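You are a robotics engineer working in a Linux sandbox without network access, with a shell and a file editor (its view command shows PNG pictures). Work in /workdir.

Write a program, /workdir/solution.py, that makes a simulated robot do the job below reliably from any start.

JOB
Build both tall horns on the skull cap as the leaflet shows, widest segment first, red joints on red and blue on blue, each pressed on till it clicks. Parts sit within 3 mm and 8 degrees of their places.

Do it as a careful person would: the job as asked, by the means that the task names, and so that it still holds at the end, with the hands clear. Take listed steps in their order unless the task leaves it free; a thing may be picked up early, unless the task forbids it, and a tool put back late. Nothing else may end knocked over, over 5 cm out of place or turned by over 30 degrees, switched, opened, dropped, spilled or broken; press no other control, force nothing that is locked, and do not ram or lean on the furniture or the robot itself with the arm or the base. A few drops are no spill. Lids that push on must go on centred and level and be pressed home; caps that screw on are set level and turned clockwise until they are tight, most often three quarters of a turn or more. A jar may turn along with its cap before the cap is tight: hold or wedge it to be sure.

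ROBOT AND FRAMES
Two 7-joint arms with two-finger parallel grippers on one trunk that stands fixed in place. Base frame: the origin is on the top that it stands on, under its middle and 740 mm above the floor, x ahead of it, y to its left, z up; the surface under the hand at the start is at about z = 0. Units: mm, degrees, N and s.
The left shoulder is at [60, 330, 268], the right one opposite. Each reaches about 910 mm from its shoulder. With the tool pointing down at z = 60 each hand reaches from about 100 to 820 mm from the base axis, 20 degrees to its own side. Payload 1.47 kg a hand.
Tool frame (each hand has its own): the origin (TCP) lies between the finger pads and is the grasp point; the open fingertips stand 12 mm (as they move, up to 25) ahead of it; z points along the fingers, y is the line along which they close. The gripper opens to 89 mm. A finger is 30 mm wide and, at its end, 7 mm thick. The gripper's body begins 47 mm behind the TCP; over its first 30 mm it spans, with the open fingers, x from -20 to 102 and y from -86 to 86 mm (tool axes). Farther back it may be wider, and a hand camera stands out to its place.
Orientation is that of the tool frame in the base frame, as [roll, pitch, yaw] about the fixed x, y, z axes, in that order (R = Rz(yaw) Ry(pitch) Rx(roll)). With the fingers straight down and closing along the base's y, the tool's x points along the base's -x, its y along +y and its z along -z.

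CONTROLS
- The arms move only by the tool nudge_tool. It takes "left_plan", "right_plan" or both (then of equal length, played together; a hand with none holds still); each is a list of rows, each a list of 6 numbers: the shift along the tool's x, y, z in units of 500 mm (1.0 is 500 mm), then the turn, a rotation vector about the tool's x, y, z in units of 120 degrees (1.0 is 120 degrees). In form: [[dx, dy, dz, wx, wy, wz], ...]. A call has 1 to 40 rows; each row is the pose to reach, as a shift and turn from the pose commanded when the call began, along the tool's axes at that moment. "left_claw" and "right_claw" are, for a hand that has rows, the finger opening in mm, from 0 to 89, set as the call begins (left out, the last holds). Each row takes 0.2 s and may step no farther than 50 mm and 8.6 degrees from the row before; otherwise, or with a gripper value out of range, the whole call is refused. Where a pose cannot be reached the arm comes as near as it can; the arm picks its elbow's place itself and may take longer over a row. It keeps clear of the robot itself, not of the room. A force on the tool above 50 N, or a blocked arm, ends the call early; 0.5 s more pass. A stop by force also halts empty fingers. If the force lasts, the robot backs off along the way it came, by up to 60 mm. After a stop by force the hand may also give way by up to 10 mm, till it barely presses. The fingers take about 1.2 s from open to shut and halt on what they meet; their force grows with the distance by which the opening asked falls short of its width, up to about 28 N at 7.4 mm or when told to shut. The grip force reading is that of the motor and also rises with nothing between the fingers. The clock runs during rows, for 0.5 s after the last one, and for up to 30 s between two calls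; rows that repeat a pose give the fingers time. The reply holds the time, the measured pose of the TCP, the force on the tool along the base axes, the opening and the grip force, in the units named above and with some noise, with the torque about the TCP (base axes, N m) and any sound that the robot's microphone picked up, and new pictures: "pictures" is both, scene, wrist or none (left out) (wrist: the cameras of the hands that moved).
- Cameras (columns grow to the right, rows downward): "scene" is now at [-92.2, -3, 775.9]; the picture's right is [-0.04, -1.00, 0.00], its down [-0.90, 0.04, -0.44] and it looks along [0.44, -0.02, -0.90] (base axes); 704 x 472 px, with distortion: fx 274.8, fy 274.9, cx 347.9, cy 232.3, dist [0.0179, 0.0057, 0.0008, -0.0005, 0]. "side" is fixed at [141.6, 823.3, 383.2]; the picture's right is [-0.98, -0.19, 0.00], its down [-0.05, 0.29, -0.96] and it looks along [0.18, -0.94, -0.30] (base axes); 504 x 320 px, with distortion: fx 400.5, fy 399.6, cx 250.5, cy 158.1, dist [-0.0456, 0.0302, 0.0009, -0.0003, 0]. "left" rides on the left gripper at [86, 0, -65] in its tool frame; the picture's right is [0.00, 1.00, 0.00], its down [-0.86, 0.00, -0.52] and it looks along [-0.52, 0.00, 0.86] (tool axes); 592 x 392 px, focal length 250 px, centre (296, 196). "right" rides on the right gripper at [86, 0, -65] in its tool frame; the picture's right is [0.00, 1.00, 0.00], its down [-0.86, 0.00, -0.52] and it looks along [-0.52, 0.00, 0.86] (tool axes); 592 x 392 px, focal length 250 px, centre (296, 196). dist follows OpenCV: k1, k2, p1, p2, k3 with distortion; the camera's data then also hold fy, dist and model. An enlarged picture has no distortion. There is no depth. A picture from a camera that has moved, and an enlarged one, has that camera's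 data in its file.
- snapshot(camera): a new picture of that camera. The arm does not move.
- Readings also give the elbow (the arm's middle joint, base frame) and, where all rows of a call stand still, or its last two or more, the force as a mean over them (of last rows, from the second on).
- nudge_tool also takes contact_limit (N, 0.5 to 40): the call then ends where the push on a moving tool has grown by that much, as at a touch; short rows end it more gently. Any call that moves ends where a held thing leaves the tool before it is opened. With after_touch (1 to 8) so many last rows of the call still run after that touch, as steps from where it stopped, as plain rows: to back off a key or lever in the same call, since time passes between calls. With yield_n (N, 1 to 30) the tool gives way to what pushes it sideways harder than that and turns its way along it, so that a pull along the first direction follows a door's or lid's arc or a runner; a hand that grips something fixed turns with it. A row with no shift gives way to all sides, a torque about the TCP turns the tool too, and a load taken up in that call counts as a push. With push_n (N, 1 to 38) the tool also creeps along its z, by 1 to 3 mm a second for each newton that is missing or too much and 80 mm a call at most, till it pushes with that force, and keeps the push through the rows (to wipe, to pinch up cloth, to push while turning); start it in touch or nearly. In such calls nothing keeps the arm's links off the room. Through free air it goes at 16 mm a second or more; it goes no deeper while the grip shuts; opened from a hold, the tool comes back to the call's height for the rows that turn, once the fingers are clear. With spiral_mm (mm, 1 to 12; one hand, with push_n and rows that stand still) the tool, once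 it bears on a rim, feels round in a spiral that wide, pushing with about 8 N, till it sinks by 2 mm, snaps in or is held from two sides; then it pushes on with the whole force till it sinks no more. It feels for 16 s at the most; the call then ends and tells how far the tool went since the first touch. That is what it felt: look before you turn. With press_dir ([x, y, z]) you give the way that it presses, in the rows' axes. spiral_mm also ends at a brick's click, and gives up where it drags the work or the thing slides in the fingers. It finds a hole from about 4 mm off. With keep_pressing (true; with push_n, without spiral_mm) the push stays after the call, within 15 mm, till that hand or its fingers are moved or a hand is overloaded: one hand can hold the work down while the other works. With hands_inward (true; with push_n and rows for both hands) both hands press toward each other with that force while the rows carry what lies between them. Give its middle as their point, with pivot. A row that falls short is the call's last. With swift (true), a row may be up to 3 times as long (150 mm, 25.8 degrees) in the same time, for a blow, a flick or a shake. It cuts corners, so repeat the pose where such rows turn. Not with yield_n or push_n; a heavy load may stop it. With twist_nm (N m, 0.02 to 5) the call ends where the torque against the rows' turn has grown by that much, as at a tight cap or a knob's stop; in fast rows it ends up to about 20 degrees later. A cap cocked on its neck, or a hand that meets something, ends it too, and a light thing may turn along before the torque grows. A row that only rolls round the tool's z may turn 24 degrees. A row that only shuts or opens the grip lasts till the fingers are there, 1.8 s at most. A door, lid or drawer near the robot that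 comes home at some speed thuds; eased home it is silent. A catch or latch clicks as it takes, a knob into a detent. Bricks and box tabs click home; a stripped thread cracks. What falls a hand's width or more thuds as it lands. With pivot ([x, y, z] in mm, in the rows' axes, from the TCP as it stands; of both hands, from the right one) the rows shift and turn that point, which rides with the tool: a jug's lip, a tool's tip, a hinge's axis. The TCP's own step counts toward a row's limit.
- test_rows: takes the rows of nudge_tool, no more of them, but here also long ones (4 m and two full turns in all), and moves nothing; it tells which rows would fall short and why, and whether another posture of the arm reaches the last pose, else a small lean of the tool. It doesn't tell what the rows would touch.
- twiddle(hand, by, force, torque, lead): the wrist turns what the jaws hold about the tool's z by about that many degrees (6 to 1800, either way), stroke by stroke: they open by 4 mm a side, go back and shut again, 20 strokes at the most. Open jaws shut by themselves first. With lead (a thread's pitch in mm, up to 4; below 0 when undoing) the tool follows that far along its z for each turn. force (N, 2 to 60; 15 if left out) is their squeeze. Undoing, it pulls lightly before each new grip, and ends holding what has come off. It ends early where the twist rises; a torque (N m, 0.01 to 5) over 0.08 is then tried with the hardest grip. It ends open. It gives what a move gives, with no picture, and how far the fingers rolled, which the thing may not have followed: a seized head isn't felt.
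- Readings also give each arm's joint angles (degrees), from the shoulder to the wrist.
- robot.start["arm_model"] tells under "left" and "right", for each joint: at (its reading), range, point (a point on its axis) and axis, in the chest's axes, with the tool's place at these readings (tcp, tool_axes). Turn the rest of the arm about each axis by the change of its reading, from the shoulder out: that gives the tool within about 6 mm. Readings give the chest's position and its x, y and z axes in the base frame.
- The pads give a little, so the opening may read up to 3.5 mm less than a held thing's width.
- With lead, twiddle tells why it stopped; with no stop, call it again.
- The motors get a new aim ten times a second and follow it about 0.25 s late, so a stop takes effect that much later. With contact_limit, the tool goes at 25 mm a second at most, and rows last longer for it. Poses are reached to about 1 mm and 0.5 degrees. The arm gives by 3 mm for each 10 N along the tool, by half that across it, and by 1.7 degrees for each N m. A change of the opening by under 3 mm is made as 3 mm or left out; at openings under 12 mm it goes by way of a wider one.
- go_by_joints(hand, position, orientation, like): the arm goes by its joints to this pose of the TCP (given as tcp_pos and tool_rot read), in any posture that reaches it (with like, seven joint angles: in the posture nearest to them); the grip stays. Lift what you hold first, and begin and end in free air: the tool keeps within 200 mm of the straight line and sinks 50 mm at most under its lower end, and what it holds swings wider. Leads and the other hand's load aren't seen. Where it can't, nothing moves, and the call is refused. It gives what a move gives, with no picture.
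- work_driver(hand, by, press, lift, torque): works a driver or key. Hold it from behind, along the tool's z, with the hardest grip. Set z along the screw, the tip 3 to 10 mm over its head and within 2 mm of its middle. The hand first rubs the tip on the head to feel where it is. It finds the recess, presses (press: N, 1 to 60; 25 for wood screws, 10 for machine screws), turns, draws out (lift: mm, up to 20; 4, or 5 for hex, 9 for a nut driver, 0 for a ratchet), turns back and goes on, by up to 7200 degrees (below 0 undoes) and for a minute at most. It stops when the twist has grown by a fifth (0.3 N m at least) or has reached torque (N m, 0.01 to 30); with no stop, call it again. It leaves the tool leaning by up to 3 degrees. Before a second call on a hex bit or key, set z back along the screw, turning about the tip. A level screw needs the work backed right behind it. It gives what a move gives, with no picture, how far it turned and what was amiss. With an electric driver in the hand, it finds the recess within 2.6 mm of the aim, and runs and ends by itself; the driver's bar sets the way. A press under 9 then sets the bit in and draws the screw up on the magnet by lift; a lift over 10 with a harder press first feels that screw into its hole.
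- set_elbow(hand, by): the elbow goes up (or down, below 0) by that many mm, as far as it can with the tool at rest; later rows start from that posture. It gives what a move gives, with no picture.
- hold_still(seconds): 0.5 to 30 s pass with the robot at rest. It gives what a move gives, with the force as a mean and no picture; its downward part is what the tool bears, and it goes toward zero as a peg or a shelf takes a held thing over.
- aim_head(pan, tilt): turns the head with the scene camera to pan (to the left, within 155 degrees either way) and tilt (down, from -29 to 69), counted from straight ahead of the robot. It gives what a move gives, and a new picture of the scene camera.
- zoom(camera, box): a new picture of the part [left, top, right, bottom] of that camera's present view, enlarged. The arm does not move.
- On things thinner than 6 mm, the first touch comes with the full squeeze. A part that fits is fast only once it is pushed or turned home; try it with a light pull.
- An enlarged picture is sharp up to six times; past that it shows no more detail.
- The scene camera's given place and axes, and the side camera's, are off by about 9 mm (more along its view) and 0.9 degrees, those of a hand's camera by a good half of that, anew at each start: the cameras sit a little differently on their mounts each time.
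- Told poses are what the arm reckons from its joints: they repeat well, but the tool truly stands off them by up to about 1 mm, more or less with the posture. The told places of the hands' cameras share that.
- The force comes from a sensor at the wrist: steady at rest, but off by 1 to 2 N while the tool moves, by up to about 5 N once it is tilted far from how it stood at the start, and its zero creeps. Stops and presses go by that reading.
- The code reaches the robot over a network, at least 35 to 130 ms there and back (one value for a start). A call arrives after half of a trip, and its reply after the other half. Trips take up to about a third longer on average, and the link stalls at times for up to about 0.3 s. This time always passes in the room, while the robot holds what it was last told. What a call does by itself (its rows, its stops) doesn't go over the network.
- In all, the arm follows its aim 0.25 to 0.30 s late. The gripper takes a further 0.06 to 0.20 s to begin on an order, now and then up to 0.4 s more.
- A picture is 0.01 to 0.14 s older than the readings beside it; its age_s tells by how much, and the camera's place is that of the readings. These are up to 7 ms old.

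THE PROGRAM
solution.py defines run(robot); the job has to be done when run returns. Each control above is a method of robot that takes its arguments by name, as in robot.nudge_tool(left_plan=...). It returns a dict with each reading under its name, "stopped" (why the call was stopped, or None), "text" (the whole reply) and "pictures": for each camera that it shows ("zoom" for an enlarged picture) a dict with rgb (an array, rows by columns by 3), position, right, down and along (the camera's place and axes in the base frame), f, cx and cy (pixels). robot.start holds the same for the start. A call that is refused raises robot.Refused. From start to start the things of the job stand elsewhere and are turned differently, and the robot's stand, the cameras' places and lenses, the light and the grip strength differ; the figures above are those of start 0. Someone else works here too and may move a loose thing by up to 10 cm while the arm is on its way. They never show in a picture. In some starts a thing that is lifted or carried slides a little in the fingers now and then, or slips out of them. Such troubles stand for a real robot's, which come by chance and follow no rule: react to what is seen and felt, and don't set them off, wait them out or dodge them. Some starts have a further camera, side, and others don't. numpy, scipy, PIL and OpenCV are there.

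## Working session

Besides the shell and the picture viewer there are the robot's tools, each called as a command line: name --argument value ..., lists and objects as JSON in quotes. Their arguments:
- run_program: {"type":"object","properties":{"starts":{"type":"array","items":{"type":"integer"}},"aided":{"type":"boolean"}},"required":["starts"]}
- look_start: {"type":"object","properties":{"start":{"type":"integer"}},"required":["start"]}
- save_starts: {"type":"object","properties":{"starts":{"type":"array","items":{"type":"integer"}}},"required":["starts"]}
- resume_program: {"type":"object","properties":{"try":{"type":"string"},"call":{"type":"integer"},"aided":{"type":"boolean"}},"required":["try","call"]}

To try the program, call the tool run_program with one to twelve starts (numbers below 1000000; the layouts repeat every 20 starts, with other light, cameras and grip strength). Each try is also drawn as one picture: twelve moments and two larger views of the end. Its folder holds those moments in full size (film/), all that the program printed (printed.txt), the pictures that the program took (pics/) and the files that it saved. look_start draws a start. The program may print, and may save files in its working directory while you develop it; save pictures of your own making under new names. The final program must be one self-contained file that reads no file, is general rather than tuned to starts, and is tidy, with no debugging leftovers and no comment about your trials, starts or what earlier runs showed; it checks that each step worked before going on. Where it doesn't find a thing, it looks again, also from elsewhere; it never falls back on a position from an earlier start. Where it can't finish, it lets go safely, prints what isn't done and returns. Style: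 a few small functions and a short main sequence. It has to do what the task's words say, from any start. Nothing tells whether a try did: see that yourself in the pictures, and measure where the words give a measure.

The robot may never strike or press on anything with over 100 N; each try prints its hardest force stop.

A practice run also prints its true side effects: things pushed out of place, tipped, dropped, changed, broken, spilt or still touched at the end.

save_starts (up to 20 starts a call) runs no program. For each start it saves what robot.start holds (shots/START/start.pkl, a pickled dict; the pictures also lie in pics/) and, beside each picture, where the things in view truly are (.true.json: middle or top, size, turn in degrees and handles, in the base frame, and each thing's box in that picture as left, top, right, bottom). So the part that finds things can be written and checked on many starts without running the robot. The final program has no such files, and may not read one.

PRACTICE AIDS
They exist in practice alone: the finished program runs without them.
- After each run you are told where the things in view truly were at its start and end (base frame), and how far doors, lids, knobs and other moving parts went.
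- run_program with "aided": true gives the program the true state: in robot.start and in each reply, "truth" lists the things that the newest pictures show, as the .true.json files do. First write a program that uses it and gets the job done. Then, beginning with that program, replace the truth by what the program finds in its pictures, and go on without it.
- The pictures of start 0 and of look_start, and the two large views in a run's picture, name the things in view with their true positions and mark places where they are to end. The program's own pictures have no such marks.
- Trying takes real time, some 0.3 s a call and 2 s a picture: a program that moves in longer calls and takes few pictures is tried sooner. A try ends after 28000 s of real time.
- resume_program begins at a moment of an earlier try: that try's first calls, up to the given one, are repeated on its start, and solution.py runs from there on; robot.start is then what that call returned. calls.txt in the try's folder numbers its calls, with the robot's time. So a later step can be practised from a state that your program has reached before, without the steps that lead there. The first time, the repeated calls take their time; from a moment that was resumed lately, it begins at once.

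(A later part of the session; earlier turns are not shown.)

```bash
cd /workdir && wc -l src/* dev/*.py && cat src/a_head.py src/b_arm.py
```

```text
   101 src/a_head.py
   301 src/b_arm.py
   212 src/c_vision.py
   283 src/d_site.py
   269 src/e_task.py
    24 dev/boot.py
   118 dev/bundle.py
    20 dev/e1.py
    24 dev/e2.py
    31 dev/e3.py
   106 dev/e4.py
    15 dev/ev.py
     9 dev/geo.py
    50 dev/kin.py
    53 dev/lib.py
     9 dev/load.py
    53 dev/log.py
    13 dev/mkset.py
    25 dev/mock.py
    22 dev/mock2.py
    58 dev/model.py
     9 dev/mont.py
    29 dev/mv.py
   118 dev/plan.py
    18 dev/r1.py
    21 dev/r2.py
    31 dev/resume.py
    39 dev/t1.py
    10 dev/t2.py
     8 dev/t3.py
    18 dev/t4.py
    18 dev/t5.py
    23 dev/t6.py
    28 dev/t7.py
    28 dev/t8.py
    11 dev/t9.py
    30 dev/vis.py
    13 dev/x.py
  2248 total
"""Builds both tall horns on the skull cap, level by level.

The head camera finds the parts roughly; a hand camera then measures each part, its place in the
fingers and the peg it goes on by fitting the part's outline. Poses are 4 x 4 matrices; mm, degrees, N.
"""
from collections import Counter, namedtuple
from contextlib import suppress
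from itertools import product, starmap

import cv2
import numpy as np
from numpy.lib.stride_tricks import sliding_window_view
from numpy.linalg import inv, norm
from scipy.optimize import least_squares
from scipy.signal import argrelmin
from scipy.spatial.transform import Rotation

RED, OCHRE, BLUE = -1, 0, 1     # red and blue are also the signs by which the horns are mirrored
TINTS = {RED: (1, -1.5, 0.5), OCHRE: (0, 1, -1), BLUE: (-0.5, -0.5, 1)}      # weights of log R, G, B
NAMES = {RED: "red", BLUE: "blue"}
TIP = 6                     # the level above the six segments
RISE = 27.0                 # height of a segment's body
JOINT_HEIGHT = 46.0         # of the cap's joints over the board
JOINT_SPACING = 92.0
CHAMFER = 1.25              # of a peg's top
FINGERTIPS = 24.0           # ahead of the TCP
UP = np.array([0.0, 0.0, 1.0])


class Trouble(Exception):
    """A step did not work out."""


class NoRoom(Trouble):
    """Neither hand can get there."""


# ---------------------------------------------------------------- geometry

def frame(shift=(0, 0, 0), turn=(0, 0, 0)):
    pose = np.eye(4)
    pose[:3, :3] = Rotation.from_rotvec(turn, degrees=True).as_matrix()
    pose[:3, 3] = shift
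    return pose


def upright(point, yaw):
    return frame(point, (0, 0, yaw))


def pointing_down(point, yaw, pitch=0, roll=0):
    """A tool pose; the hand's camera looks toward the yaw."""
    return upright(point, yaw) @ frame(turn=(0, 180 + pitch, 0)) @ frame(turn=(roll, 0, 0))


def raised(pose, height):
    return frame(height * UP) @ pose


def backed(tool, distance):
    return tool @ frame(-distance * UP)


def place(pose):
    return pose[:3, 3]


def turn_of(pose):
    return Rotation.from_matrix(pose[:3, :3]).as_rotvec(degrees=True)


def yaw_of(pose):
    return np.degrees(np.arctan2(pose[1, 0], pose[0, 0]))


def tilt_of(pose):
    """How far a thing is tilted, and toward which azimuth of its own."""
    x, y, z = pose[2, :3]
    return np.degrees(np.arctan2([np.hypot(x, y), -y], [z, -x]))


def apart(pose, other):
    return norm(place(pose) - place(other))


def carry(pose, points):
    return points @ pose[:3, :3].T + place(pose)


def unit(v):
    return v / norm(v, axis=-1, keepdims=True)


def swapped(matrices):
    return np.swapaxes(matrices, -1, -2)


def distances(a, b):
    return np.sqrt(np.abs((a * a).sum(-1)[..., None] + (b * b).sum(-1)[..., None, :] - 2 * a @ swapped(b)))


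# ---------------------------------------------------------------- the arms and the room

UPPER_ARM, FOREARM, WRIST = np.array([[52.5, 0, 293], [-77.5, 0, 342.5], [-76, 0, 246.8]])
FLANGE = np.diag([-1.0, -1.0, 1.0])
LOWEST = np.array([-125, -65, -125, 15, -75, 15, -168])         # the wrist is never flipped
HIGHEST = np.array([125, 100, 125, 176, 75, 150, 168])
PARKS = np.array([(0, -30, 0, 110, 0, 100, -90), (-6, -42, 10, 105, 0, 117, -90), (100, 10, -104, 88, 10, 95, -90)], float)
# Balls that enclose an arm: link, origin (shoulder, elbow, wrist), x, y (inboard), z, radius.
ARM_BALLS = [
    (0, 0, 0, 0, -230, 60), (0, 0, 0, 0, -160, 52), (0, 0, 0, 0, -80, 54), (0, 0, 0, 0, 0, 58), (0, 0, 0, -30, -20, 60),
    (1, 0, 0, 75, 0, 58), (1, 0, 0, 75, 70, 56), (1, 0, 0, 65, 130, 56), (1, 0, 0, 0, 150, 52),
    (2, 0, 0, 0, 210, 52), (2, 1, -20, 0, -30, 54), (2, 1, 0, 0, 0, 54),
    (3, 1, 0, -72, 0, 54), (3, 1, -40, -72, 45, 52), (3, 1, -75, -65, 95, 52), (3, 1, -77, 0, 130, 48), (3, 1, -77, 0, 200, 46),
    (4, 2, 0, 0, -85, 48), (4, 2, 0, -45, -70, 46), (4, 2, 0, -50, 0, 48), (4, 2, 0, 0, 0, 48),
    (5, 2, -76, 0, 0, 46), (5, 2, -76, 0, 60, 44), (5, 2, -76, 0, 115, 48)]
SHOULDER_BALLS, WRIST_BALLS = slice(9), slice(17, None)


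def hand_balls(opening):
    """Balls that enclose the gripper, its camera and its load: x, y, z, radius in the tool frame."""
    half = opening / 2
    tip = np.sqrt(55 ** 2 - (half - 9) ** 2) - 30
    finger = [(-8, 3, -6, 7), (8, 3, -6, 7), (0, 6, -22, 14), (0, 12, -42, 17), (0, 22, -68, 21)]
    body = [(0, 0, -115, 44), (-35, 0, -115, 28), (0, 22, -75, 30), (0, -22, -75, 30),
            (86, 0, -65, 20), (55, 0, -88, 16), (0, 0, 6, 22)]
    return np.array(body + [(x, side * (half + y), tip + z, r) for side in (1, -1) for x, y, z, r in finger])


def about(axis, angles):
    angles = np.asarray(angles)
    i, j = (axis + 1) % 3, (axis + 2) % 3
    turns = np.zeros(angles.shape + (3, 3))
    turns[..., axis, axis] = 1
    turns[..., i, i] = turns[..., j, j] = np.cos(angles)
    turns[..., j, i], turns[..., i, j] = np.sin(angles), -np.sin(angles)
    return turns


def triad(a, b):
    normal = unit(np.cross(a, b))
    return np.stack([a, normal, np.cross(a, normal)], -1)


class Arm:
    """Kinematics of one arm; the left one mirrors the right one."""

    def __init__(self, side):
        self.inboard = 1 if side == "right" else -1
        self.shoulder = np.array([60, -330.0 * self.inboard, 268])
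        self.signs = np.resize([self.inboard, 1], 7)

    def forward(self, q):
        """The links' turns, the shoulder, elbow and wrist, and the tool's place and turn."""
        links = [np.eye(3)]
        for i, angle in enumerate(np.moveaxis(np.radians(q * self.signs), -1, 0)):
            links.append(links[-1] @ about(1 if i % 2 else 2, angle))
        elbow = self.shoulder + links[3] @ UPPER_ARM
        wrist = elbow + links[4] @ FOREARM
        return links[1:], (self.shoulder, elbow, wrist), wrist + links[6] @ WRIST, links[7] @ FLANGE

    def balls(self, q, opening):
        links, origins, point, turn = self.forward(q)
        hand = hand_balls(opening)
        centres = np.stack([origins[o] + links[k] @ [x, y * self.inboard, z] for k, o, x, y, z, _ in ARM_BALLS], -2)
        centres = np.concatenate([centres, point[..., None, :] + hand[:, :3] @ swapped(turn)], -2)
        return centres, np.r_[[ball[5] for ball in ARM_BALLS], hand[:, 3]]

    @np.errstate(invalid="ignore")
    def postures(self, pose):
        """Joint angles that reach the pose, for a sweep of the last joint."""
        q7 = np.radians(np.arange(LOWEST[6], HIGHEST[6], 3))
        link6 = pose[:3, :3] @ FLANGE @ about(2, -q7)
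        reach = place(pose) - link6 @ WRIST - self.shoulder
        a, b = norm(UPPER_ARM), norm(FOREARM)
        q4 = (np.arccos(((reach ** 2).sum(1) - a * a - b * b) / (2 * a * b))
              + np.arcsin(UPPER_ARM[0] / a) - np.arcsin(FOREARM[0] / b))
        bend, reach, axis6 = about(1, q4), unit(reach), link6[:, :, 1]
        span = unit(UPPER_ARM + bend @ FOREARM)
        across = np.cross(axis6, reach)
        share = ((span * bend[:, :, 2]).sum(1) / norm(across, axis=1))[:, None]
        found = []
        for wrist in (1, -1):
            axis5 = unit(np.cross(across, axis6)) * share + wrist * unit(across) * np.sqrt(1 - share ** 2)
            link3 = triad(reach, axis5) @ swapped(triad(span, bend[:, :, 2]))
            rest = swapped(link3 @ bend) @ link6
            q5, q6 = np.arctan2(-rest[:, 0, 1], rest[:, 1, 1]), np.arctan2(-rest[:, 2, 0], rest[:, 2, 2])
            for s in (1, -1):
                found.append(np.c_[np.arctan2(s * link3[:, 1, 2], s * link3[:, 0, 2]), s * np.arccos(link3[:, 2, 2]),
                                   np.arctan2(s * link3[:, 2, 1], -s * link3[:, 2, 0]), q4, q5, q6, q7])
        q = np.degrees(np.concatenate(found)) * self.signs
        return q[((q >= LOWEST) & (q <= HIGHEST)).all(1)]


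def gap(balls, others):
    return (distances(balls[0], others[0]) - balls[1][:, None] - others[1]).min((-1, -2))


class Room:
    """The space the arms keep to: between the walls, under the shelf, before the leaning leaflet and off
    the things, which are upright cylinders (x, y, radius, top)."""

    def __init__(self):
        self.right, self.left, self.far = -465.0, 465.0, 420.0
        self.things = {"unseen": (520, 0, 380, 150), "unseen left": (330, 420, 200, 150), "unseen right": (330, -420, 200, 150)}

    def widen(self, y, margin):
        self.right, self.left = min(self.right, np.min(y - margin)), max(self.left, np.max(y + margin))

    def near(self, point, reach=28):
        """The names of the things that stand at a point."""
        return [name for name, thing in self.things.items() if norm(thing[:2] - point[:2]) < reach]

    def space_at(self, point):
        return min(norm(thing[:2] - point[:2]) - thing[2] for name, thing in self.things.items() if name != "part")

    def clearance(self, balls, other_arm, ignore=(), slack=-10):
        centres, r = balls
        x, y, z = np.moveaxis(centres, -1, 0)
        walls = np.minimum(y - self.right, self.left - y) + 12
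        leaflet = np.maximum((self.far + z / 2 - x) / 1.12, np.minimum(z - 275, self.far + 225 - x)) + 8
        head_post = np.hypot(y, x + 0.14 * z) - 35
        table = z + np.repeat([np.inf, -8, 16], [6, len(ARM_BALLS) - 6, len(r) - len(ARM_BALLS)])
        shelf = 820 - z - 0.3 * np.maximum(x - 300, 0)
        free = np.min([walls, leaflet, head_post, table, shelf], 0)
        things = np.array([thing for name, thing in self.things.items() if name not in ignore])
        if len(things):
            beside = np.maximum(distances(centres[..., :2], things[:, :2]) - things[:, 2], 0)
            free = np.minimum(free, np.hypot(beside, np.maximum(z[..., None] - things[:, 3], 0)).min(-1) + slack)
        own = gap(*[(centres[..., part, :], r[part]) for part in (WRIST_BALLS, SHOULDER_BALLS)]) + 10
        return np.min([(free - r).min(-1), own, gap(balls, other_arm) - 28], 0)


def awkwardness(q, clearance):
    return 30 * np.exp((26 - clearance.clip(-20, 40)) / 6) + np.abs(q[:, 4])


class Hand:
    """One arm with its gripper and camera."""

    def __init__(self, robot, side, room):
        self.robot, self.side, self.room, self.arm = robot, side, room, Arm(side)
        self.other = None
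        self.reply = robot.start
        self.mount = frame((86, 0, -65), (0, -31.2, 0)) @ frame(turn=(0, 0, 90))
        self.random = np.random.default_rng(0)
        self.grip = None            # the held part's pose in the tool frame
        self.snapped = False
        centres, r = self.balls()
        room.widen(centres[:, 1], r - 25)

    def read(self, name):
        return np.array(self.reply[f"{self.side}_{name}"], float)

    @property
    def pose(self):
        return frame(self.read("tcp_pos"), Rotation.from_euler("xyz", self.read("tool_rot"), degrees=True).as_rotvec(degrees=True))

    def balls(self, q=None):
        return self.arm.balls(self.read("joint angles") if q is None else q, self.read("width").clip(40, 89))

    def heed(self, reply):
        """Takes in the reply to a move; tells whether the move ran to its end."""
        self.reply = reply
        self.snapped |= "snap" in reply["text"]
        if self.grip is not None and ("left the tool" in reply["text"] or self.read("width") < 5):
            self.grip = None
            raise Trouble("it slipped out of the fingers")
        return not reply["stopped"]

    def nudge(self, change, claw=None, step=40, rest=1, **options):
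        """Moves straight by a change of pose, given in the tool frame; tells whether it ran to its end."""
        count = int(np.ceil(max(norm(place(change)) / step, norm(turn_of(change)) / 6, 1)))
        shares = np.minimum(np.arange(1, count + rest + 1) / count, 1)
        options[self.side + "_plan"] = np.outer(shares, np.r_[place(change) / 500, turn_of(change) / 120]).tolist()
        if claw is not None:
            options[self.side + "_claw"] = float(min(claw, 89))
        return self.heed(self.robot.nudge_tool(**options))

    def shift(self, by, **options):
        return self.nudge(frame(self.pose[:3, :3].T @ by), **options)

    def go(self, pose, **options):
        """Moves straight to a pose; tells whether it got there."""
        done = self.nudge(inv(self.pose) @ pose, **options)
        return done and apart(self.pose, pose) < 3

    def open_to(self, width):
        if abs(self.read("width") - width) > 2:
            self.nudge(np.eye(4), claw=width, rest=4)

    def touch(self, pose, force):
        """Moves gently toward a pose; tells whether it met something on the way."""
        return not self.nudge(inv(self.pose) @ pose, step=2, contact_limit=force)

    def press(self, lowest, most, rest_force, stroke=3):
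        """Presses down, in one stroke and then in small steps that give way sideways, till it snaps,
        sinks to a pose or bears the given force."""
        aim, step = place(self.pose), -stroke * UP
        for _ in range(32):
            aim = aim + step if self.shift(step, step=norm(step) / 1.9, rest=2) else place(self.pose)
            force = self.read("wrist_force") - rest_force
            if self.snapped or force[2] > most or self.pose[2, 3] < lowest[2, 3]:
                break
            step = np.r_[0.2 * force[:2], -np.clip(0.3 * (most + 2 - force[2]), 0.8, 3 if force[2] < 5 else 1.8)]
        self.shift(place(self.pose) - aim, step=4)

    def stations(self, poses, opening, other_arm):
        """Postures at the first pose, and the least clearance on going on straight to what stands at the last."""
        ignore = self.room.near(carry(poses[-1], FINGERTIPS * UP))
        first = q = self.arm.postures(poses[0])
        if not len(first):
            return first, np.zeros(0)
        clearance = self.room.clearance(self.arm.balls(q, opening), other_arm)
        for pose in poses[1:]:
            options = self.arm.postures(pose)
            if not len(options):
                return options, np.zeros(0)
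            before, q = q, options[distances(q, options).argmin(1)]
            clearance = np.minimum(clearance, self.room.clearance(self.arm.balls(q, opening), other_arm, ignore, 10))
            clearance[np.abs(q - before).max(1) > 45] = -99
        return first, clearance

    def rate(self, chains, wanted):
        """Cost and least clearance of joint moves along chains of postures; a tight start only has to be left."""
        start, end = chains[:, :-1], chains[:, 1:]
        length = norm((end - start) * [1, 1, 1, 1, 0.7, 0.7, 0.4], axis=-1)
        share = np.linspace(0, 1, int(np.clip(length.max() / 6, 8, 24)))[:, None, None, None]
        q = start + (end - start) * share
        clearance = self.room.clearance(self.balls(q), self.other.balls())
        covered = np.cumsum(length, 1) - length * (1 - share[..., 0])
        clearance += np.maximum(wanted - clearance[0, 0, 0] - 0.3 * covered, 0)
        tool = self.arm.forward(q)[2]
        clearance = np.minimum(clearance, 165 - norm(tool - tool[0] - (tool[-1] - tool[0]) * share, axis=-1))
        clearance = np.minimum(clearance, 55 + tool[..., 2] - tool[[0, -1], ..., 2].min(0))
        least, tight = clearance.min((0, 2)), (np.maximum(22 - clearance, 0) ** 2).mean(0)
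        return (length * (0.5 + tight / 30)).sum(1) + 10 * np.maximum(wanted - least, 0) ** 1.5, least

    def plan(self, goals, costs):
        """A clear chain of postures to one of the goals, with as few stops as will do."""
        here = self.read("joint angles")
        wanted = np.clip(self.room.clearance(self.balls(goals), self.other.balls()).max() - 2, 4, 16)
        best = np.inf, None, None
        for stops in range(4):
            goal = self.random.integers(len(goals), size=150) if stops else np.arange(len(goals))
            chains = here + (goals[goal, None] - here) * np.linspace(0, 1, stops + 2)[:, None]
            kept = 0
            for spread in (30, 25, 20, 14, 10, 7, 4) if stops else (0,):
                inner = chains[kept:, 1:-1]
                inner += self.random.normal(0, spread, inner.shape) * (self.random.random(inner.shape) < 0.7)
                inner[:] = inner.clip(LOWEST + 6, HIGHEST - 6)
                cost, least = self.rate(chains, wanted)
                cost += costs[goal] + 40 * stops
                order = np.argsort(cost)[:8]
                if cost[order[0]] < best[0]:
                    best = cost[order[0]], chains[order[0], 1:], least[order[0]]
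                order, kept = np.resize(order, 64), 8
                chains, goal = chains[order], goal[order]
            if best[2] >= wanted:
                break
        return best[1] if best[2] >= wanted - 8 else None

    def reach(self, goals, costs):
        for _ in range(5):
            chain = self.plan(goals, costs)
            if chain is not None and all(self.take_posture(q) for q in chain):
                return
        raise Trouble(f"the {self.side} arm finds no clear way")

    def take_posture(self, q):
        _, _, point, turn = self.arm.forward(q)
        try:
            reply = self.robot.go_by_joints(
                hand=self.side, position=point.tolist(), like=q.tolist(),
                orientation=Rotation.from_matrix(turn).as_euler("xyz", degrees=True).tolist())
        except self.robot.Refused:
            return False
        return self.heed(reply) and np.abs(self.read("joint angles") - q).max() < 15

    def travel(self, poses, opening):
        """Goes to the first pose in a posture from which the others can be reached in a straight line."""
        q, clearance = self.stations(poses, opening, self.other.balls())
        if not len(q) or clearance.max() < 5:
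            raise Trouble(f"the {self.side} hand has no room there")
        costs = awkwardness(q, clearance)
        order = np.argsort(costs + 0.2 * np.abs(q - self.read("joint angles")).max(1))[:16]
        self.reach(q[order], costs[order])
        self.go(poses[0], rest=3)

    def look(self, point, half, tool=None):
        """An enlarged picture of a point's surroundings."""
        camera = (self.pose if tool is None else tool) @ self.mount
        x, y, z = carry(inv(camera), point)
        corners = np.array([x - 1.5 * half, y - half, x + 1.5 * half, y + half]) * 250 / z + [296, 196, 296, 196]
        box = corners.clip([0, 0, 60, 40], [532, 352, 592, 392]).astype(int).tolist()
        return Picture(self.robot.zoom(camera=self.side, box=box)["pictures"]["zoom"], camera)

    def park(self, which=0):
        if np.abs(self.read("joint angles") - PARKS[which]).max() > 10:
            self.reach(PARKS[[which]], np.zeros(1))
```

```bash
cd /workdir && cat src/c_vision.py
```

```text
# ---------------------------------------------------------------- the parts and their pictures

AROUND = about(2, np.radians(np.arange(0, 360, 5)))[:, :, 0]
Patch = namedtuple("Patch", "middle radius sharpness round")


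class Shape:
    """The slice of a horn between two levels, with the joint on top; without height, that joint alone.

    Its origin is the middle of its foot, and x points to the flat that keys its joints.
    """

    def __init__(self, colour, low, high):
        z = np.linspace(low * RISE, high * RISE, 60 * (high - low) + 1)
        t = z / (8 * RISE)
        spine = np.c_[58 * t - 7.38 * np.sin(2 * np.pi * t), colour * 46 * t * t, z]
        smooth = 1.25 + 23.8 * (1 - t) ** 0.7
        ribs = np.abs(np.sin(np.pi * z / 9)) ** 0.73 * np.interp(z, [90, 170, 195, 205], [0.072, 0.08, 0.045, -0.08])
        self.colour, self.level, self.pointed = colour, low, high == 8
        self.spine, self.radii = spine - spine[0], smooth * (1 + ribs)
        self.top, self.face, self.peg = self.spine[-1], min(smooth[-1], 24.1), 0.42 * smooth[-1]
        self.flat, self.peg_height = 0.61 * self.peg, 9 if high < 4 else 8
        self.skin = self.spine[:, None] + self.radii[:, None, None] * AROUND
        self.middle = np.average(self.spine, 0, self.radii ** 2)

    def at(self, height):
        return np.array([np.interp(height, self.spine[:, 2], values) for values in self.spine.T])

    def holds(self, points, peg=True):
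        z, local = points[..., 2], points - self.top
        x, y, r = (np.interp(z, self.spine[:, 2], values) for values in (*self.spine.T[:2], self.radii))
        body = (z > 0.12) & (z < self.top[2] - 0.12) & (np.hypot(points[..., 0] - x, points[..., 1] - y) < r - 0.12)
        below_top = self.peg_height - local[..., 2]
        return body | (peg and not self.pointed) & (local[..., 2] > 0) & (below_top > 0.12) & (local[..., 0] < self.flat - 0.12) & (
            norm(local[..., :2], axis=-1) < self.peg - 0.12 - np.maximum(CHAMFER - below_top, 0))

    def outline(self, eye):
        """Points and tangents of the body's outline."""
        height = self.spine[:, 2]
        slope = np.gradient(self.radii, height)[:, None] + np.gradient(self.spine, height, axis=0) @ AROUND.T
        normal = AROUND - slope[..., None] * UP
        grid = np.dstack([self.skin, normal, ((eye - self.skin) * normal).sum(-1)])
        found = []
        for a, b in ((grid[:-1], grid[1:]), (grid[::2], np.roll(grid[::2], 1, 1))):
            a, b = (side[a[..., 6] * b[..., 6] < 0] for side in (a, b))
            graze = a + (b - a) * a[:, 6:] / (a[:, 6:] - b[:, 6:])
            found.append(np.c_[graze[:, :3], np.cross(graze[:, 3:6], eye - graze[:, :3])])
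        found = np.concatenate(found)
        foot = np.c_[self.skin[0], np.cross(UP, AROUND)][(grid[0, :, 6] > 0) | (eye[2] < 0)]
        return np.r_[foot, found[~self.hides(found[:, :3], unit(found[:, :3] - eye))]]

    def rims(self):
        """Points and tangents of the joint's edges."""
        circle = np.c_[AROUND, np.cross(UP, AROUND)]
        found = [circle * np.repeat([self.face, 1], 3)]
        for radius, z in ((self.peg, 0), (self.peg, self.peg_height - CHAMFER), (self.peg - CHAMFER, self.peg_height)):
            arc = circle[::2] * np.repeat([radius, 1], 3) + [0, 0, z, 0, 0, 0]
            found.append(arc[arc[:, 0] < self.flat])
            if z in (0, self.peg_height):
                half = 0.85 * np.sqrt(max(radius ** 2 - self.flat ** 2, 0))
                found.append([(self.flat, y, z, 0, 1, 0) for y in np.linspace(-half, half, int(10 * half) + 1)])
        return np.concatenate(found) + np.r_[self.top, 0, 0, 0]

    def tipped(self, tilt, toward):
        """Its pose on a floor at z = 0, with its middle over the origin, when tilted toward an azimuth of its own."""
        pose = upright((0, 0, 0), toward) @ frame(turn=(0, tilt, 0)) @ upright((0, 0, 0), -toward)
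        points = np.r_[self.skin[::4].reshape(-1, 3), self.skin[-1] if self.pointed else self.rims()[:, :3]]
        pose[:3, 3] = np.r_[-carry(pose, self.middle)[:2], -carry(pose, points)[:, 2].min()]
        return pose

    def toppled(self):
        """The poses in which it can lie."""
        for toward in range(0, 360, 30):
            poses = [self.tipped(tilt, toward) for tilt in range(60, 186, 3)]
            heights = [carry(pose, self.middle)[2] for pose in poses]
            yield from (poses[i] for i in argrelmin(np.array(heights))[0])

    def hides(self, points, directions):
        return self.holds(points[:, None] + directions[:, None] * np.arange(0.6, 50, 0.9)[:, None]).any(1)

    def edges(self, eye):
        """The edge points seen from the eye, and for each the direction across its edge."""
        found = np.concatenate(([self.outline(eye)] if self.top[2] else []) + ([] if self.pointed else [self.rims()]))
        sight = unit(eye - found[:, :3])
        seen = ~self.hides(found[:, :3], sight)
        return found[seen, :3], unit(np.cross(found[:, 3:], sight))[seen]


def contrast_of(change, colour):
    """How much a change of colour stands out; shading counts less than hue."""
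    level = colour + 25
    shade = change.sum(2, keepdims=True) / level.sum(2, keepdims=True)
    return np.hypot(1.7 * shade[..., 0], 2.5 * norm(change - shade * level, axis=2) / level.mean(2))


class Picture:
    """An enlarged picture and the pose of its camera (x right, y down, z along the view)."""

    def __init__(self, data, camera):
        self.rgb = cv2.GaussianBlur(cv2.medianBlur(data["rgb"], 5).astype(np.float32), (0, 0), 0.8)
        self.f, self.middle = data["f"], np.array([data["cx"], data["cy"]]) - 0.5
        self.camera, self.size = camera, np.array(self.rgb.shape[1::-1])

    def project(self, points):
        local = carry(inv(self.camera), points)
        return local[..., :2] / local[..., 2:] * self.f + self.middle

    def on_level(self, pixels, z):
        rays = np.c_[(pixels - self.middle) / self.f, np.ones(len(pixels))] @ self.camera[:3, :3].T
        return place(self.camera) + rays * (z - self.camera[2, 3]) / rays[:, 2:]

    def colours(self, points):
        u, v = np.moveaxis(self.project(points).astype(np.float32), -1, 0)
        return cv2.remap(self.rgb, u, v, cv2.INTER_LINEAR, borderMode=cv2.BORDER_REPLICATE)

    def edges_near(self, points, across, reach):
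        """How far from each point, within reach, an edge lies, and how distinct it is (0 to 1)."""
        step = 0.6 * norm(points.mean(0) - place(self.camera)) / self.f
        count = int(max(reach / step, 3)) + 3
        offsets = step * np.arange(-count, count + 1)
        profile = self.colours(points[:, None] + across[:, None] * offsets[:, None])
        contrast = contrast_of(profile[:, 4:] - profile[:, :-4], profile[:, 2:-2])
        inner, before, after = contrast[:, 1:-1], contrast[:, :-2], contrast[:, 2:]
        peaks = np.where((inner > before) & (inner >= after), inner, 0)
        at = np.arange(len(points)), (peaks ** 0.75 * np.exp(-0.7 * np.linspace(-1, 1, 2 * count - 5) ** 2)).argmax(1)
        between = 0.5 * (after - before) / np.maximum(2 * inner - before - after, 1e-6)
        inside = (np.abs(2 * self.project(points) - self.size) < self.size - 10).all(1)
        return offsets[3:-3][at[1]] + step * between[at].clip(-1, 1), inside * peaks[at] ** 2 / (peaks[at] ** 2 + 0.06 ** 2)


def fit(shape, guess, pictures, spread, reaches=(3, 2, 1.2, 0.7, 0.5)):
    """The pose that lays the shape's edges on those of the pictures, and how well they then match (0 to 1).

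    The spread tells how far the guess may be off, along and about each axis of the cameras' frame of reference.
    """
    axes = np.kron(np.eye(2), guess[:3, :3]) / np.c_[list(spread)]
    pose, stiffness = guess, axes.T @ axes
    for reach in reaches:
        rows = []
        for picture in pictures:
            points, across = shape.edges(carry(inv(pose), place(picture.camera)))
            found = picture.edges_near(carry(pose, points), across @ pose[:3, :3].T, reach)
            rows.append(np.c_[across, np.radians(np.cross(points, across)), np.transpose(found)])
        slopes, offsets, strength = np.split(np.concatenate(rows), [6, 7], 1)
        drift, step = inv(guess) @ pose, np.zeros((6, 1))
        pull = stiffness @ np.r_[place(drift), turn_of(drift)][:, None]
        for width in (1, 0.5, 0.3, 0.3):
            weights = strength / (1 + ((offsets - slopes @ step) / (width * reach)) ** 2)
            step = np.linalg.solve(slopes.T @ (weights * slopes) + stiffness, slopes.T @ (weights * offsets) - pull)
        pose = pose @ frame(*step.reshape(2, 3))
    return pose, weights.mean()


def patches(picture, colour, z):
    """Each sharp, solid patch of a colour, taken to lie at height z."""
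    pixel = norm(picture.on_level(picture.size[None] / 2, z) - place(picture.camera)) / picture.f
    tint = np.log(picture.rgb + 12) @ np.float32(TINTS[colour])
    if colour == OCHRE:
        tint = cv2.morphologyEx(tint, cv2.MORPH_TOPHAT, np.ones((int(32 / pixel),) * 2))
    slope = np.hypot(*np.gradient(tint))
    found = []
    for threshold in np.geomspace(0.08, 1.0, 16):
        for contour in cv2.findContours(np.uint8(tint > threshold), cv2.RETR_LIST, cv2.CHAIN_APPROX_NONE)[0]:
            pixels = contour[:, 0]
            if len(pixels) < 20 / pixel or pixels.min() == 0 or (pixels == picture.size - 1).any():
                continue
            rim = np.float32(picture.on_level(pixels, z)[:, :2])
            area, x, y = (cv2.moments(rim)[key] for key in ("m00", "m10", "m01"))
            least = max(150 if colour == OCHRE else 40, 0.83 * cv2.contourArea(cv2.convexHull(rim)))
            if least < area < 2500 and tint[tuple(np.int32(pixels.mean(0))[::-1])] > threshold:
                radius, sharpness = np.sqrt(area / np.pi), np.percentile(slope[pixels[:, 1], pixels[:, 0]], 25)
                found.append(Patch(np.array([x / area, y / area, z]), radius + pixel / 2, sharpness,
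                                   radius > max(7, 0.85 * cv2.minEnclosingCircle(rim)[1])))
    return found


def clear_patches(pictures, colour, z):
    """The patches that the pictures show; of those that overlap, the clearest."""
    found, kept = [patch for picture in pictures for patch in patches(picture, colour, z)], []
    for patch in sorted(found, key=lambda patch: -patch.sharpness * patch.radius):
        if patch.sharpness > 0.008 and all(norm(patch.middle - o.middle) > max(patch.radius, o.radius) for o in kept):
            kept.append(patch)
    return kept


def edge_maps(picture, scale):
    """For each of eight directions, how near an edge across it lies to each pixel of the picture, scaled down."""
    small = cv2.resize(picture.rgb, None, fx=scale, fy=scale, interpolation=cv2.INTER_AREA)
    down, right = np.gradient(small, axis=(0, 1))
    contrast = np.array([contrast_of(2 * (right * np.cos(a) + down * np.sin(a)), small) for a in np.arange(8) * np.pi / 8])
    strength = np.float32(contrast ** 2 / (contrast ** 2 + 0.25 ** 2))
    return np.array([cv2.GaussianBlur(one, (0, 0), 1) for one in (strength - np.roll(strength, 4, 0)).clip(0)])


def recognise(shape, poses, picture, spread, reach=32):
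    """The best fit of a shape that lies in one of the poses, shifted along the floor by up to reach."""
    pixel = apart(poses[0], picture.camera) / picture.f
    maps = np.pad(edge_maps(picture, pixel), ((0, 0), (2 * reach,) * 2, (2 * reach,) * 2))
    windows = sliding_window_view(maps, (2 * reach + 1,) * 2, (1, 2))
    guesses = []
    for pose in poses:
        points, across = shape.edges(carry(inv(pose), place(picture.camera)))
        pixels = picture.project(carry(pose, points))
        du, dv = (picture.project(carry(pose, points + across)) - pixels).T
        u, v = np.int32((pixels + 0.5) * pixel + reach).clip(0, np.array(windows.shape[2:0:-1]) - 1).T
        scores = windows[np.int32(np.round(np.arctan2(dv, du) * 8 / np.pi)) % 8, v, u].mean(0)
        shift = (np.array(np.unravel_index(scores.argmax(), scores.shape)[::-1]) - reach) / pixel
        middle = carry(pose, shape.middle)
        guesses.append((scores.max(), frame(picture.on_level(picture.project(middle[None]) + shift, middle[2])[0] - middle) @ pose))
    guesses.sort(key=lambda guess: -guess[0])
    tries = [fit(shape, guess, [picture], spread, (3, 2, 1.2, 0.8)) for _, guess in guesses[:12]]
    return fit(shape, max(tries, key=lambda found: found[1])[0], [picture], spread, (1.2, 0.7, 0.5))
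```

```bash
cd /workdir && cat src/d_site.py
```

```text
# ---------------------------------------------------------------- finding things

# How far the pose of a part may be off: one that stands on a known level, and any other.
STANDING, LYING = (5, 5, 0.5, 0.3, 0.3, 15), (5, 5, 1.5, 8, 8, 15)
CLEAR_MATCH, GOOD_MATCH, POOR_MATCH = 0.47, 0.34, 0.2
HOVER = 80
# The tool's yaw, pitch and roll, and where the cap then lies in its camera's frame.
CAP_VIEWS = [(90, 0, 0, 0, 0, 260), (90, 20, 0, 0, 0, 180), (180, 0, 0, 60, -30, 180), (180, 0, 0, -60, -30, 180),
             (180, 15, 20, 0, 0, 200), (180, 15, -20, 0, 0, 200), (-90, 0, 0, 0, 0, 180)]


def part_shape(colour, level):
    return Shape(colour, level, level + 1 if level < TIP else 8)


def on_cap(colour, level):
    """Where the foot of a part belongs, in the cap's frame."""
    return upright((0, -colour * JOINT_SPACING / 2, 0), -90 * colour) @ frame(Shape(colour, 0, level).top)


def between(red, blue):
    """The pose midway between two joints, with y toward the red one."""
    dx, dy, _ = red - blue
    return upright((red + blue) / 2, np.degrees(np.arctan2(-dx, dy)))


def turned(rests, point, floors, step=15):
    """Resting poses at a point on each floor, turned every way."""
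    return [upright((*point[:2], z), yaw) @ rest for z in floors for rest in rests for yaw in range(0, 360, step)]


class Site:
    """What is known about the board: the cap, the horns built so far and the loose parts."""

    def __init__(self, robot):
        self.robot, self.room = robot, Room()
        right, left = self.hands = [Hand(robot, side, self.room) for side in ("right", "left")]
        right.other, left.other = left, right
        data = robot.aim_head(pan=0, tilt=64)["pictures"]["scene"]
        camera = np.r_[np.transpose([data[key] for key in ("right", "down", "along", "position")]), [[0, 0, 0, 1]]]
        self.head, self.correction = Picture(data, camera), camera
        self.board, self.cap, self.centre, self.vacated = 10.0, None, None, None
        self.built, self.tried = {RED: 0, BLUE: 0}, Counter()

    def park(self):
        for hand in self.hands:
            hand.park()

    def seat(self, colour, level):
        return self.cap @ on_cap(colour, level)

    def survey(self):
        """The head camera's pictures of the board, with the arms out of the way."""
        self.park()
        tiles = []
        for side in (1, -1):
            corners = self.head.project(np.array([(x, side * y, 30) for x in (80, 510) for y in (-50, 500)]))
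            box = np.r_[corners.min(0), corners.max(0)].clip(0, np.tile(self.head.size, 2)).astype(int).tolist()
            tiles.append(Picture(self.robot.zoom(camera="scene", box=box)["pictures"]["zoom"], self.correction))
        return tiles

    def loose_parts(self):
        """Surveys the loose parts' patches of colour and notes them as obstacles."""
        tiles, seen, z = self.survey(), {}, self.board + RISE
        horns = [place(self.seat(colour, level)) for colour, built in self.built.items() for level in range(built + 1 + (built > TIP))]
        eye = place(self.correction)
        taken = [eye + (point - eye) * (eye[2] - z) / (eye[2] - point[2]) for point in horns]
        for tint in (RED, BLUE, OCHRE):
            seen[tint] = [patch for patch in clear_patches(tiles, tint, z) if patch.sharpness > 0.04
                          and all(norm(patch.middle - point) > (25 if tint else 35) for point in taken)]
            taken += [patch.middle for patch in seen[tint] if patch.round]
        self.room.things = {tuple(patch.middle): (*patch.middle[:2], patch.radius + 8, z + (9 if tint and patch.round else 27))
                            for tint in TINTS for patch in seen[tint]}
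        self.note_horns()
        return seen

    def note_horns(self):
        for y in (-45, 0, 45):
            self.room.things["cap", y] = *carry(self.cap, np.array([0, y, 0]))[:2], 70, self.board + 23
        for colour, built in self.built.items():
            self.room.things[colour, -1] = *place(self.seat(colour, 0))[:2], 30, self.cap[2, 3] + 9
            for level in range(built):
                shape = part_shape(colour, level)
                x, y, z = carry(self.seat(colour, level), shape.top / 2)
                self.room.things[colour, level] = x, y, shape.radii[0] + 8, z + shape.top[2] / 2 + 9

    def note_part(self, shape, pose):
        """Notes the part that is being worked on, in place of its patches."""
        for name in {name for point in carry(pose, shape.spine[::20]) for name in self.room.near(point, 20)}:
            del self.room.things[name]
        middle, skin = carry(pose, shape.top / 2), carry(pose, shape.skin)
        self.room.things["part"] = *middle[:2], norm(skin[..., :2] - middle[:2], axis=-1).max(), skin[..., 2].max() + 9
        self.note_horns()

    def free_spots(self, rest, near):
        """Poses for setting a part down on the board, on the side where it is, as far from the other things as may be."""
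        side = np.sign(carry(inv(self.centre), near)[1])
        points = [carry(self.centre, np.array([x, side * y, 0])) for x in (50, 0, 90, -40) for y in (210, 260, 170, 310)]
        points.sort(key=lambda point: -min(self.room.space_at(point), 60))
        return [spot for point in points[:3] for spot in turned([rest], point, [self.board], 30)]

    def assign(self, options, opening):
        """Chooses a hand and one of the options, each a list of straight paths, and parks the other arm out of the way.

        A choice that has been made before for the same part gives way to the others.
        """
        best, choice, known = 3000, None, {}
        for (option, paths), hand, park in product(options.items(), self.hands, range(len(PARKS))):
            first = paths[0][0]
            cost = norm(place(first) - hand.arm.shoulder) / 3 + 500 * norm(first[:2, 2]) + 15 * park + 90 * self.tried[hand, option]
            for path in paths:
                key = hand, park, path[0].tobytes()
                if cost < best and key not in known:
                    known[key] = awkwardness(*hand.stations(path, opening, hand.other.balls(PARKS[park]))).min(initial=best)
                cost += known.get(key, 0)
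            if cost < best:
                best, choice = cost, (hand, option, park)
        if not choice:
            raise NoRoom("no hand has room there")
        hand, option, park = choice
        self.tried[hand, option] += 1
        hand.other.park(park)
        return hand, option

    def view(self, point, half=50, height=HOVER):
        """A picture of a point from above, by whichever hand gets there best."""
        options = {(yaw, aside): [[pointing_down(point + height * UP, yaw) @ frame((-aside, 0, -aside / 4))]]
                   for aside, yaw in product((0, 80), range(0, 360, 45))}
        hand, option = self.assign(options, 89)
        hand.open_to(89)
        hand.travel(options[option][0], 89)
        return hand.look(point, half)

    def bare_joints(self):
        """The places of the red and the blue joint that are to be built on next, in the cap's frame."""
        return [place(on_cap(colour, level)) for colour, level in self.built.items()]

    def sight_joints(self, pictures):
        """Those joints as the pictures show them."""
        joints = self.bare_joints()
        seen = [clear_patches(pictures, colour, self.board + JOINT_HEIGHT + joint[2]) for colour, joint in zip(self.built, joints)]
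        sizes = [norm(np.subtract(*joints))] + [Shape(colour, level, level).face for colour, level in self.built.items()]
        pairs = [(np.abs(np.subtract(sizes, (norm(red.middle - blue.middle), red.radius, blue.radius))).sum(), red, blue)
                 for red, blue in product(*seen) if red.round and blue.round]
        misfit, red, blue = min(pairs, key=lambda pair: pair[0], default=(np.inf, None, None))
        note("sighted", misfit)
        if misfit > 14:
            raise Trouble("the skull cap is not in sight")
        return red.middle, blue.middle

    def measure_joint(self, colour, picture):
        """The pose of a horn's bare joint."""
        level = self.built[colour]
        seat = self.seat(colour, level)
        found, match = fit(Shape(colour, level, level), seat, [picture], (5, 5, 0.2, 0.3, 0.3, 2), (5, 3, 2, 1.2, 0.7, 0.5))
        note("joint", place(inv(seat) @ found), turn_of(inv(seat) @ found), match)
        if match < GOOD_MATCH or apart(found, seat) > 8:
            raise Trouble("the joint is not where it was")
        return upright(place(found), yaw_of(found))

    def follow_cap(self):
        """Finds the cap anew by its horns' bare joints, in case that it has been moved."""
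        known, joints = self.cap, between(*self.bare_joints())
        try:
            self.cap = between(*self.sight_joints(self.survey())) @ inv(joints)
            self.note_horns()
            measured = [self.measure_joint(colour, self.view(place(self.seat(colour, level)))) for colour, level in self.built.items()]
            self.cap = between(*map(place, measured)) @ inv(joints)
            self.cap[2, 3] = known[2, 3]
        except Trouble:
            self.cap = known
        note("follow", place(inv(known) @ self.cap), yaw_of(inv(known) @ self.cap))
        self.note_horns()

    def calibrate(self, hand):
        """Looks at the cap's joints from several sides to find both the cap and the place of the hand's camera."""
        sights = []
        hand.other.park()
        hand.open_to(89)
        for yaw, pitch, roll, *middle in CAP_VIEWS:
            pose = pointing_down((0, 0, 0), yaw * hand.arm.inboard, pitch, roll)
            pose[:3, 3] = place(self.cap) - carry(pose @ hand.mount, np.array(middle))
            if hand.stations([pose], 89, hand.other.balls())[1].max(initial=0) < 10:
                continue
            hand.travel([pose], 89)
            for colour in (RED, BLUE):
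                joint, seat = Shape(colour, 0, 0), self.seat(colour, 0)
                picture = hand.look(place(seat), 48)
                eye = place(picture.camera)
                for patch in sorted(clear_patches([picture], colour, seat[2, 3]), key=lambda patch: -patch.radius)[:1]:
                    seat[:3, 3] = eye + (patch.middle - eye) * joint.face / patch.radius
                    found, match = fit(joint, seat, [picture], (5, 5, 10, 0.3, 0.3, 5))
                    if match > GOOD_MATCH:
                        sights.append((hand.pose, colour, carry(inv(picture.camera), place(found))))

        def solved(x):
            return hand.mount @ frame(x[:3], x[3:6]), self.cap @ upright(x[6:9], x[9])

        def misses(x):
            mount, cap = solved(x)
            offsets = [(carry(inv(tool @ mount) @ cap, place(on_cap(colour, 0))) - seen, unit(seen)) for tool, colour, seen in sights]
            return np.r_[np.ravel([offset - 0.7 * ray * (offset @ ray) for offset, ray in offsets]), x[:3] / 100, x[3:6] / 10]

        x = least_squares(misses, np.zeros(10), loss="soft_l1", f_scale=0.3).x
        agreed = (np.abs(misses(x)[:-6]).reshape(-1, 3).max(1) < 1).sum()
        note("calibrated", x, len(sights), agreed, np.abs(misses(x)).max())
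        if agreed < max(9, len(sights) - 3):
            raise Trouble(f"the {hand.side} hand's views of the cap disagree")
        hand.mount, self.cap = solved(x)

    def correct_head(self, tolerance):
        """Sets the head camera's place right by the cap."""
        red, blue = self.sight_joints(self.survey())
        note("head off", place(between(red, blue)) - place(self.cap))
        if apart(between(red, blue), self.cap) > tolerance:
            raise Trouble("the skull cap has been moved")
        self.correction = self.cap @ inv(between(red, blue)) @ self.correction
        self.correction[:3, 3] += (JOINT_SPACING / norm(red - blue) - 1) * (place(self.correction) - place(self.cap))

    def find_cap(self):
        """Finds the cap with the head camera, then with a hand's, and sets all three cameras' places right by it."""
        self.cap = between(*self.sight_joints(self.survey()))
        self.loose_parts()
        self.cap = between(*self.sight_joints([self.view(place(self.cap), 115, 170)]))
        self.correct_head(90)
        seen = self.loose_parts()
        points = np.array([patch.middle for patch in seen[RED] + seen[BLUE] if patch.round] + [place(self.cap)])
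        self.room.widen(points[:, 1], 128)
        self.room.far = points[:, 0].max() + 52
        for hand in self.hands:
            self.calibrate(hand)
        self.board, self.centre = self.cap[2, 3] - JOINT_HEIGHT, self.cap
        self.correct_head(25)

    def sightings(self, shape):
        """Places where a part may be, the likeliest first: by the head camera, then by the hands' cameras."""
        def doubt(patch):
            if shape.pointed:
                return abs(patch.radius - 14) + 20 * (carry(inv(self.centre), patch.middle)[1] * shape.colour > 0)
            return abs(patch.radius - shape.face) if patch.round else 1.6

        def likeliest(found):
            return sorted([patch for patch in found if abs(carry(inv(self.centre), patch.middle)[1]) < 410], key=doubt)

        tints = (OCHRE, shape.colour) if shape.pointed else (shape.colour,)
        for count in (1, 3, 8):
            seen = self.loose_parts()
            yield from likeliest([patch for tint in tints for patch in seen[tint]])[:count]
        for x, y in product((-70, 90), (-160, -290, 160, 290)):
            point = carry(self.centre, np.array([x, y * shape.colour, RISE - JOINT_HEIGHT]))
            with suppress(Trouble):
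                yield from likeliest(clear_patches([self.view(point, 110, 170)], tints[0], point[2]))[:1]

    def identify(self, shape, picture, point):
        """The pose of a part near a point, standing or toppled; None unless it matches better than the parts most like it."""
        pose, match = recognise(shape, turned([shape.tipped(0, 0)], point, [self.board]), picture, STANDING)
        if match < CLEAR_MATCH:
            others = [recognise(shape, turned([shape.tipped(0, 0)], point, [0]), picture, STANDING),
                      recognise(shape, turned(list(shape.toppled()), point, [self.board, 0]), picture, LYING)]
            pose, match = max([(pose, match)] + [(found, 0.9 * score) for found, score in others], key=lambda found: found[1])
        alike = [(-shape.colour, TIP)] if shape.pointed else [(shape.colour, level) for level in range(TIP) if abs(level - shape.level) == 1]
        rivals = [recognise(rival, turned([rival.tipped(0, 0)], carry(pose, shape.middle), [self.board]), picture, STANDING, 10)[1]
                  for rival in starmap(part_shape, alike)]
        note("locate", point, place(pose), yaw_of(pose), tilt_of(pose), match, np.array(rivals) * 100, truth=(shape, pose))
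        return pose if match > max(GOOD_MATCH, *rivals) else None

    def locate(self, shape):
        """The pose of a loose part; one that has been lifted before may have been left on its peg."""
        if self.vacated is not None:
            seat = self.seat(shape.colour, shape.level)
            picture = self.view(carry(seat, shape.top))
            pose, match = recognise(shape, [raised(seat, z) for z in (1, 4, 7)], picture, LYING, 8)
            note("on peg?", place(inv(seat) @ pose), match)
            if match > CLEAR_MATCH:
                return pose
        for sighting in self.sightings(shape):
            with suppress(Trouble):
                pose = self.identify(shape, self.view(sighting.middle), sighting.middle)
                if pose is not None:
                    return pose
        raise Trouble("it is not to be found")
```

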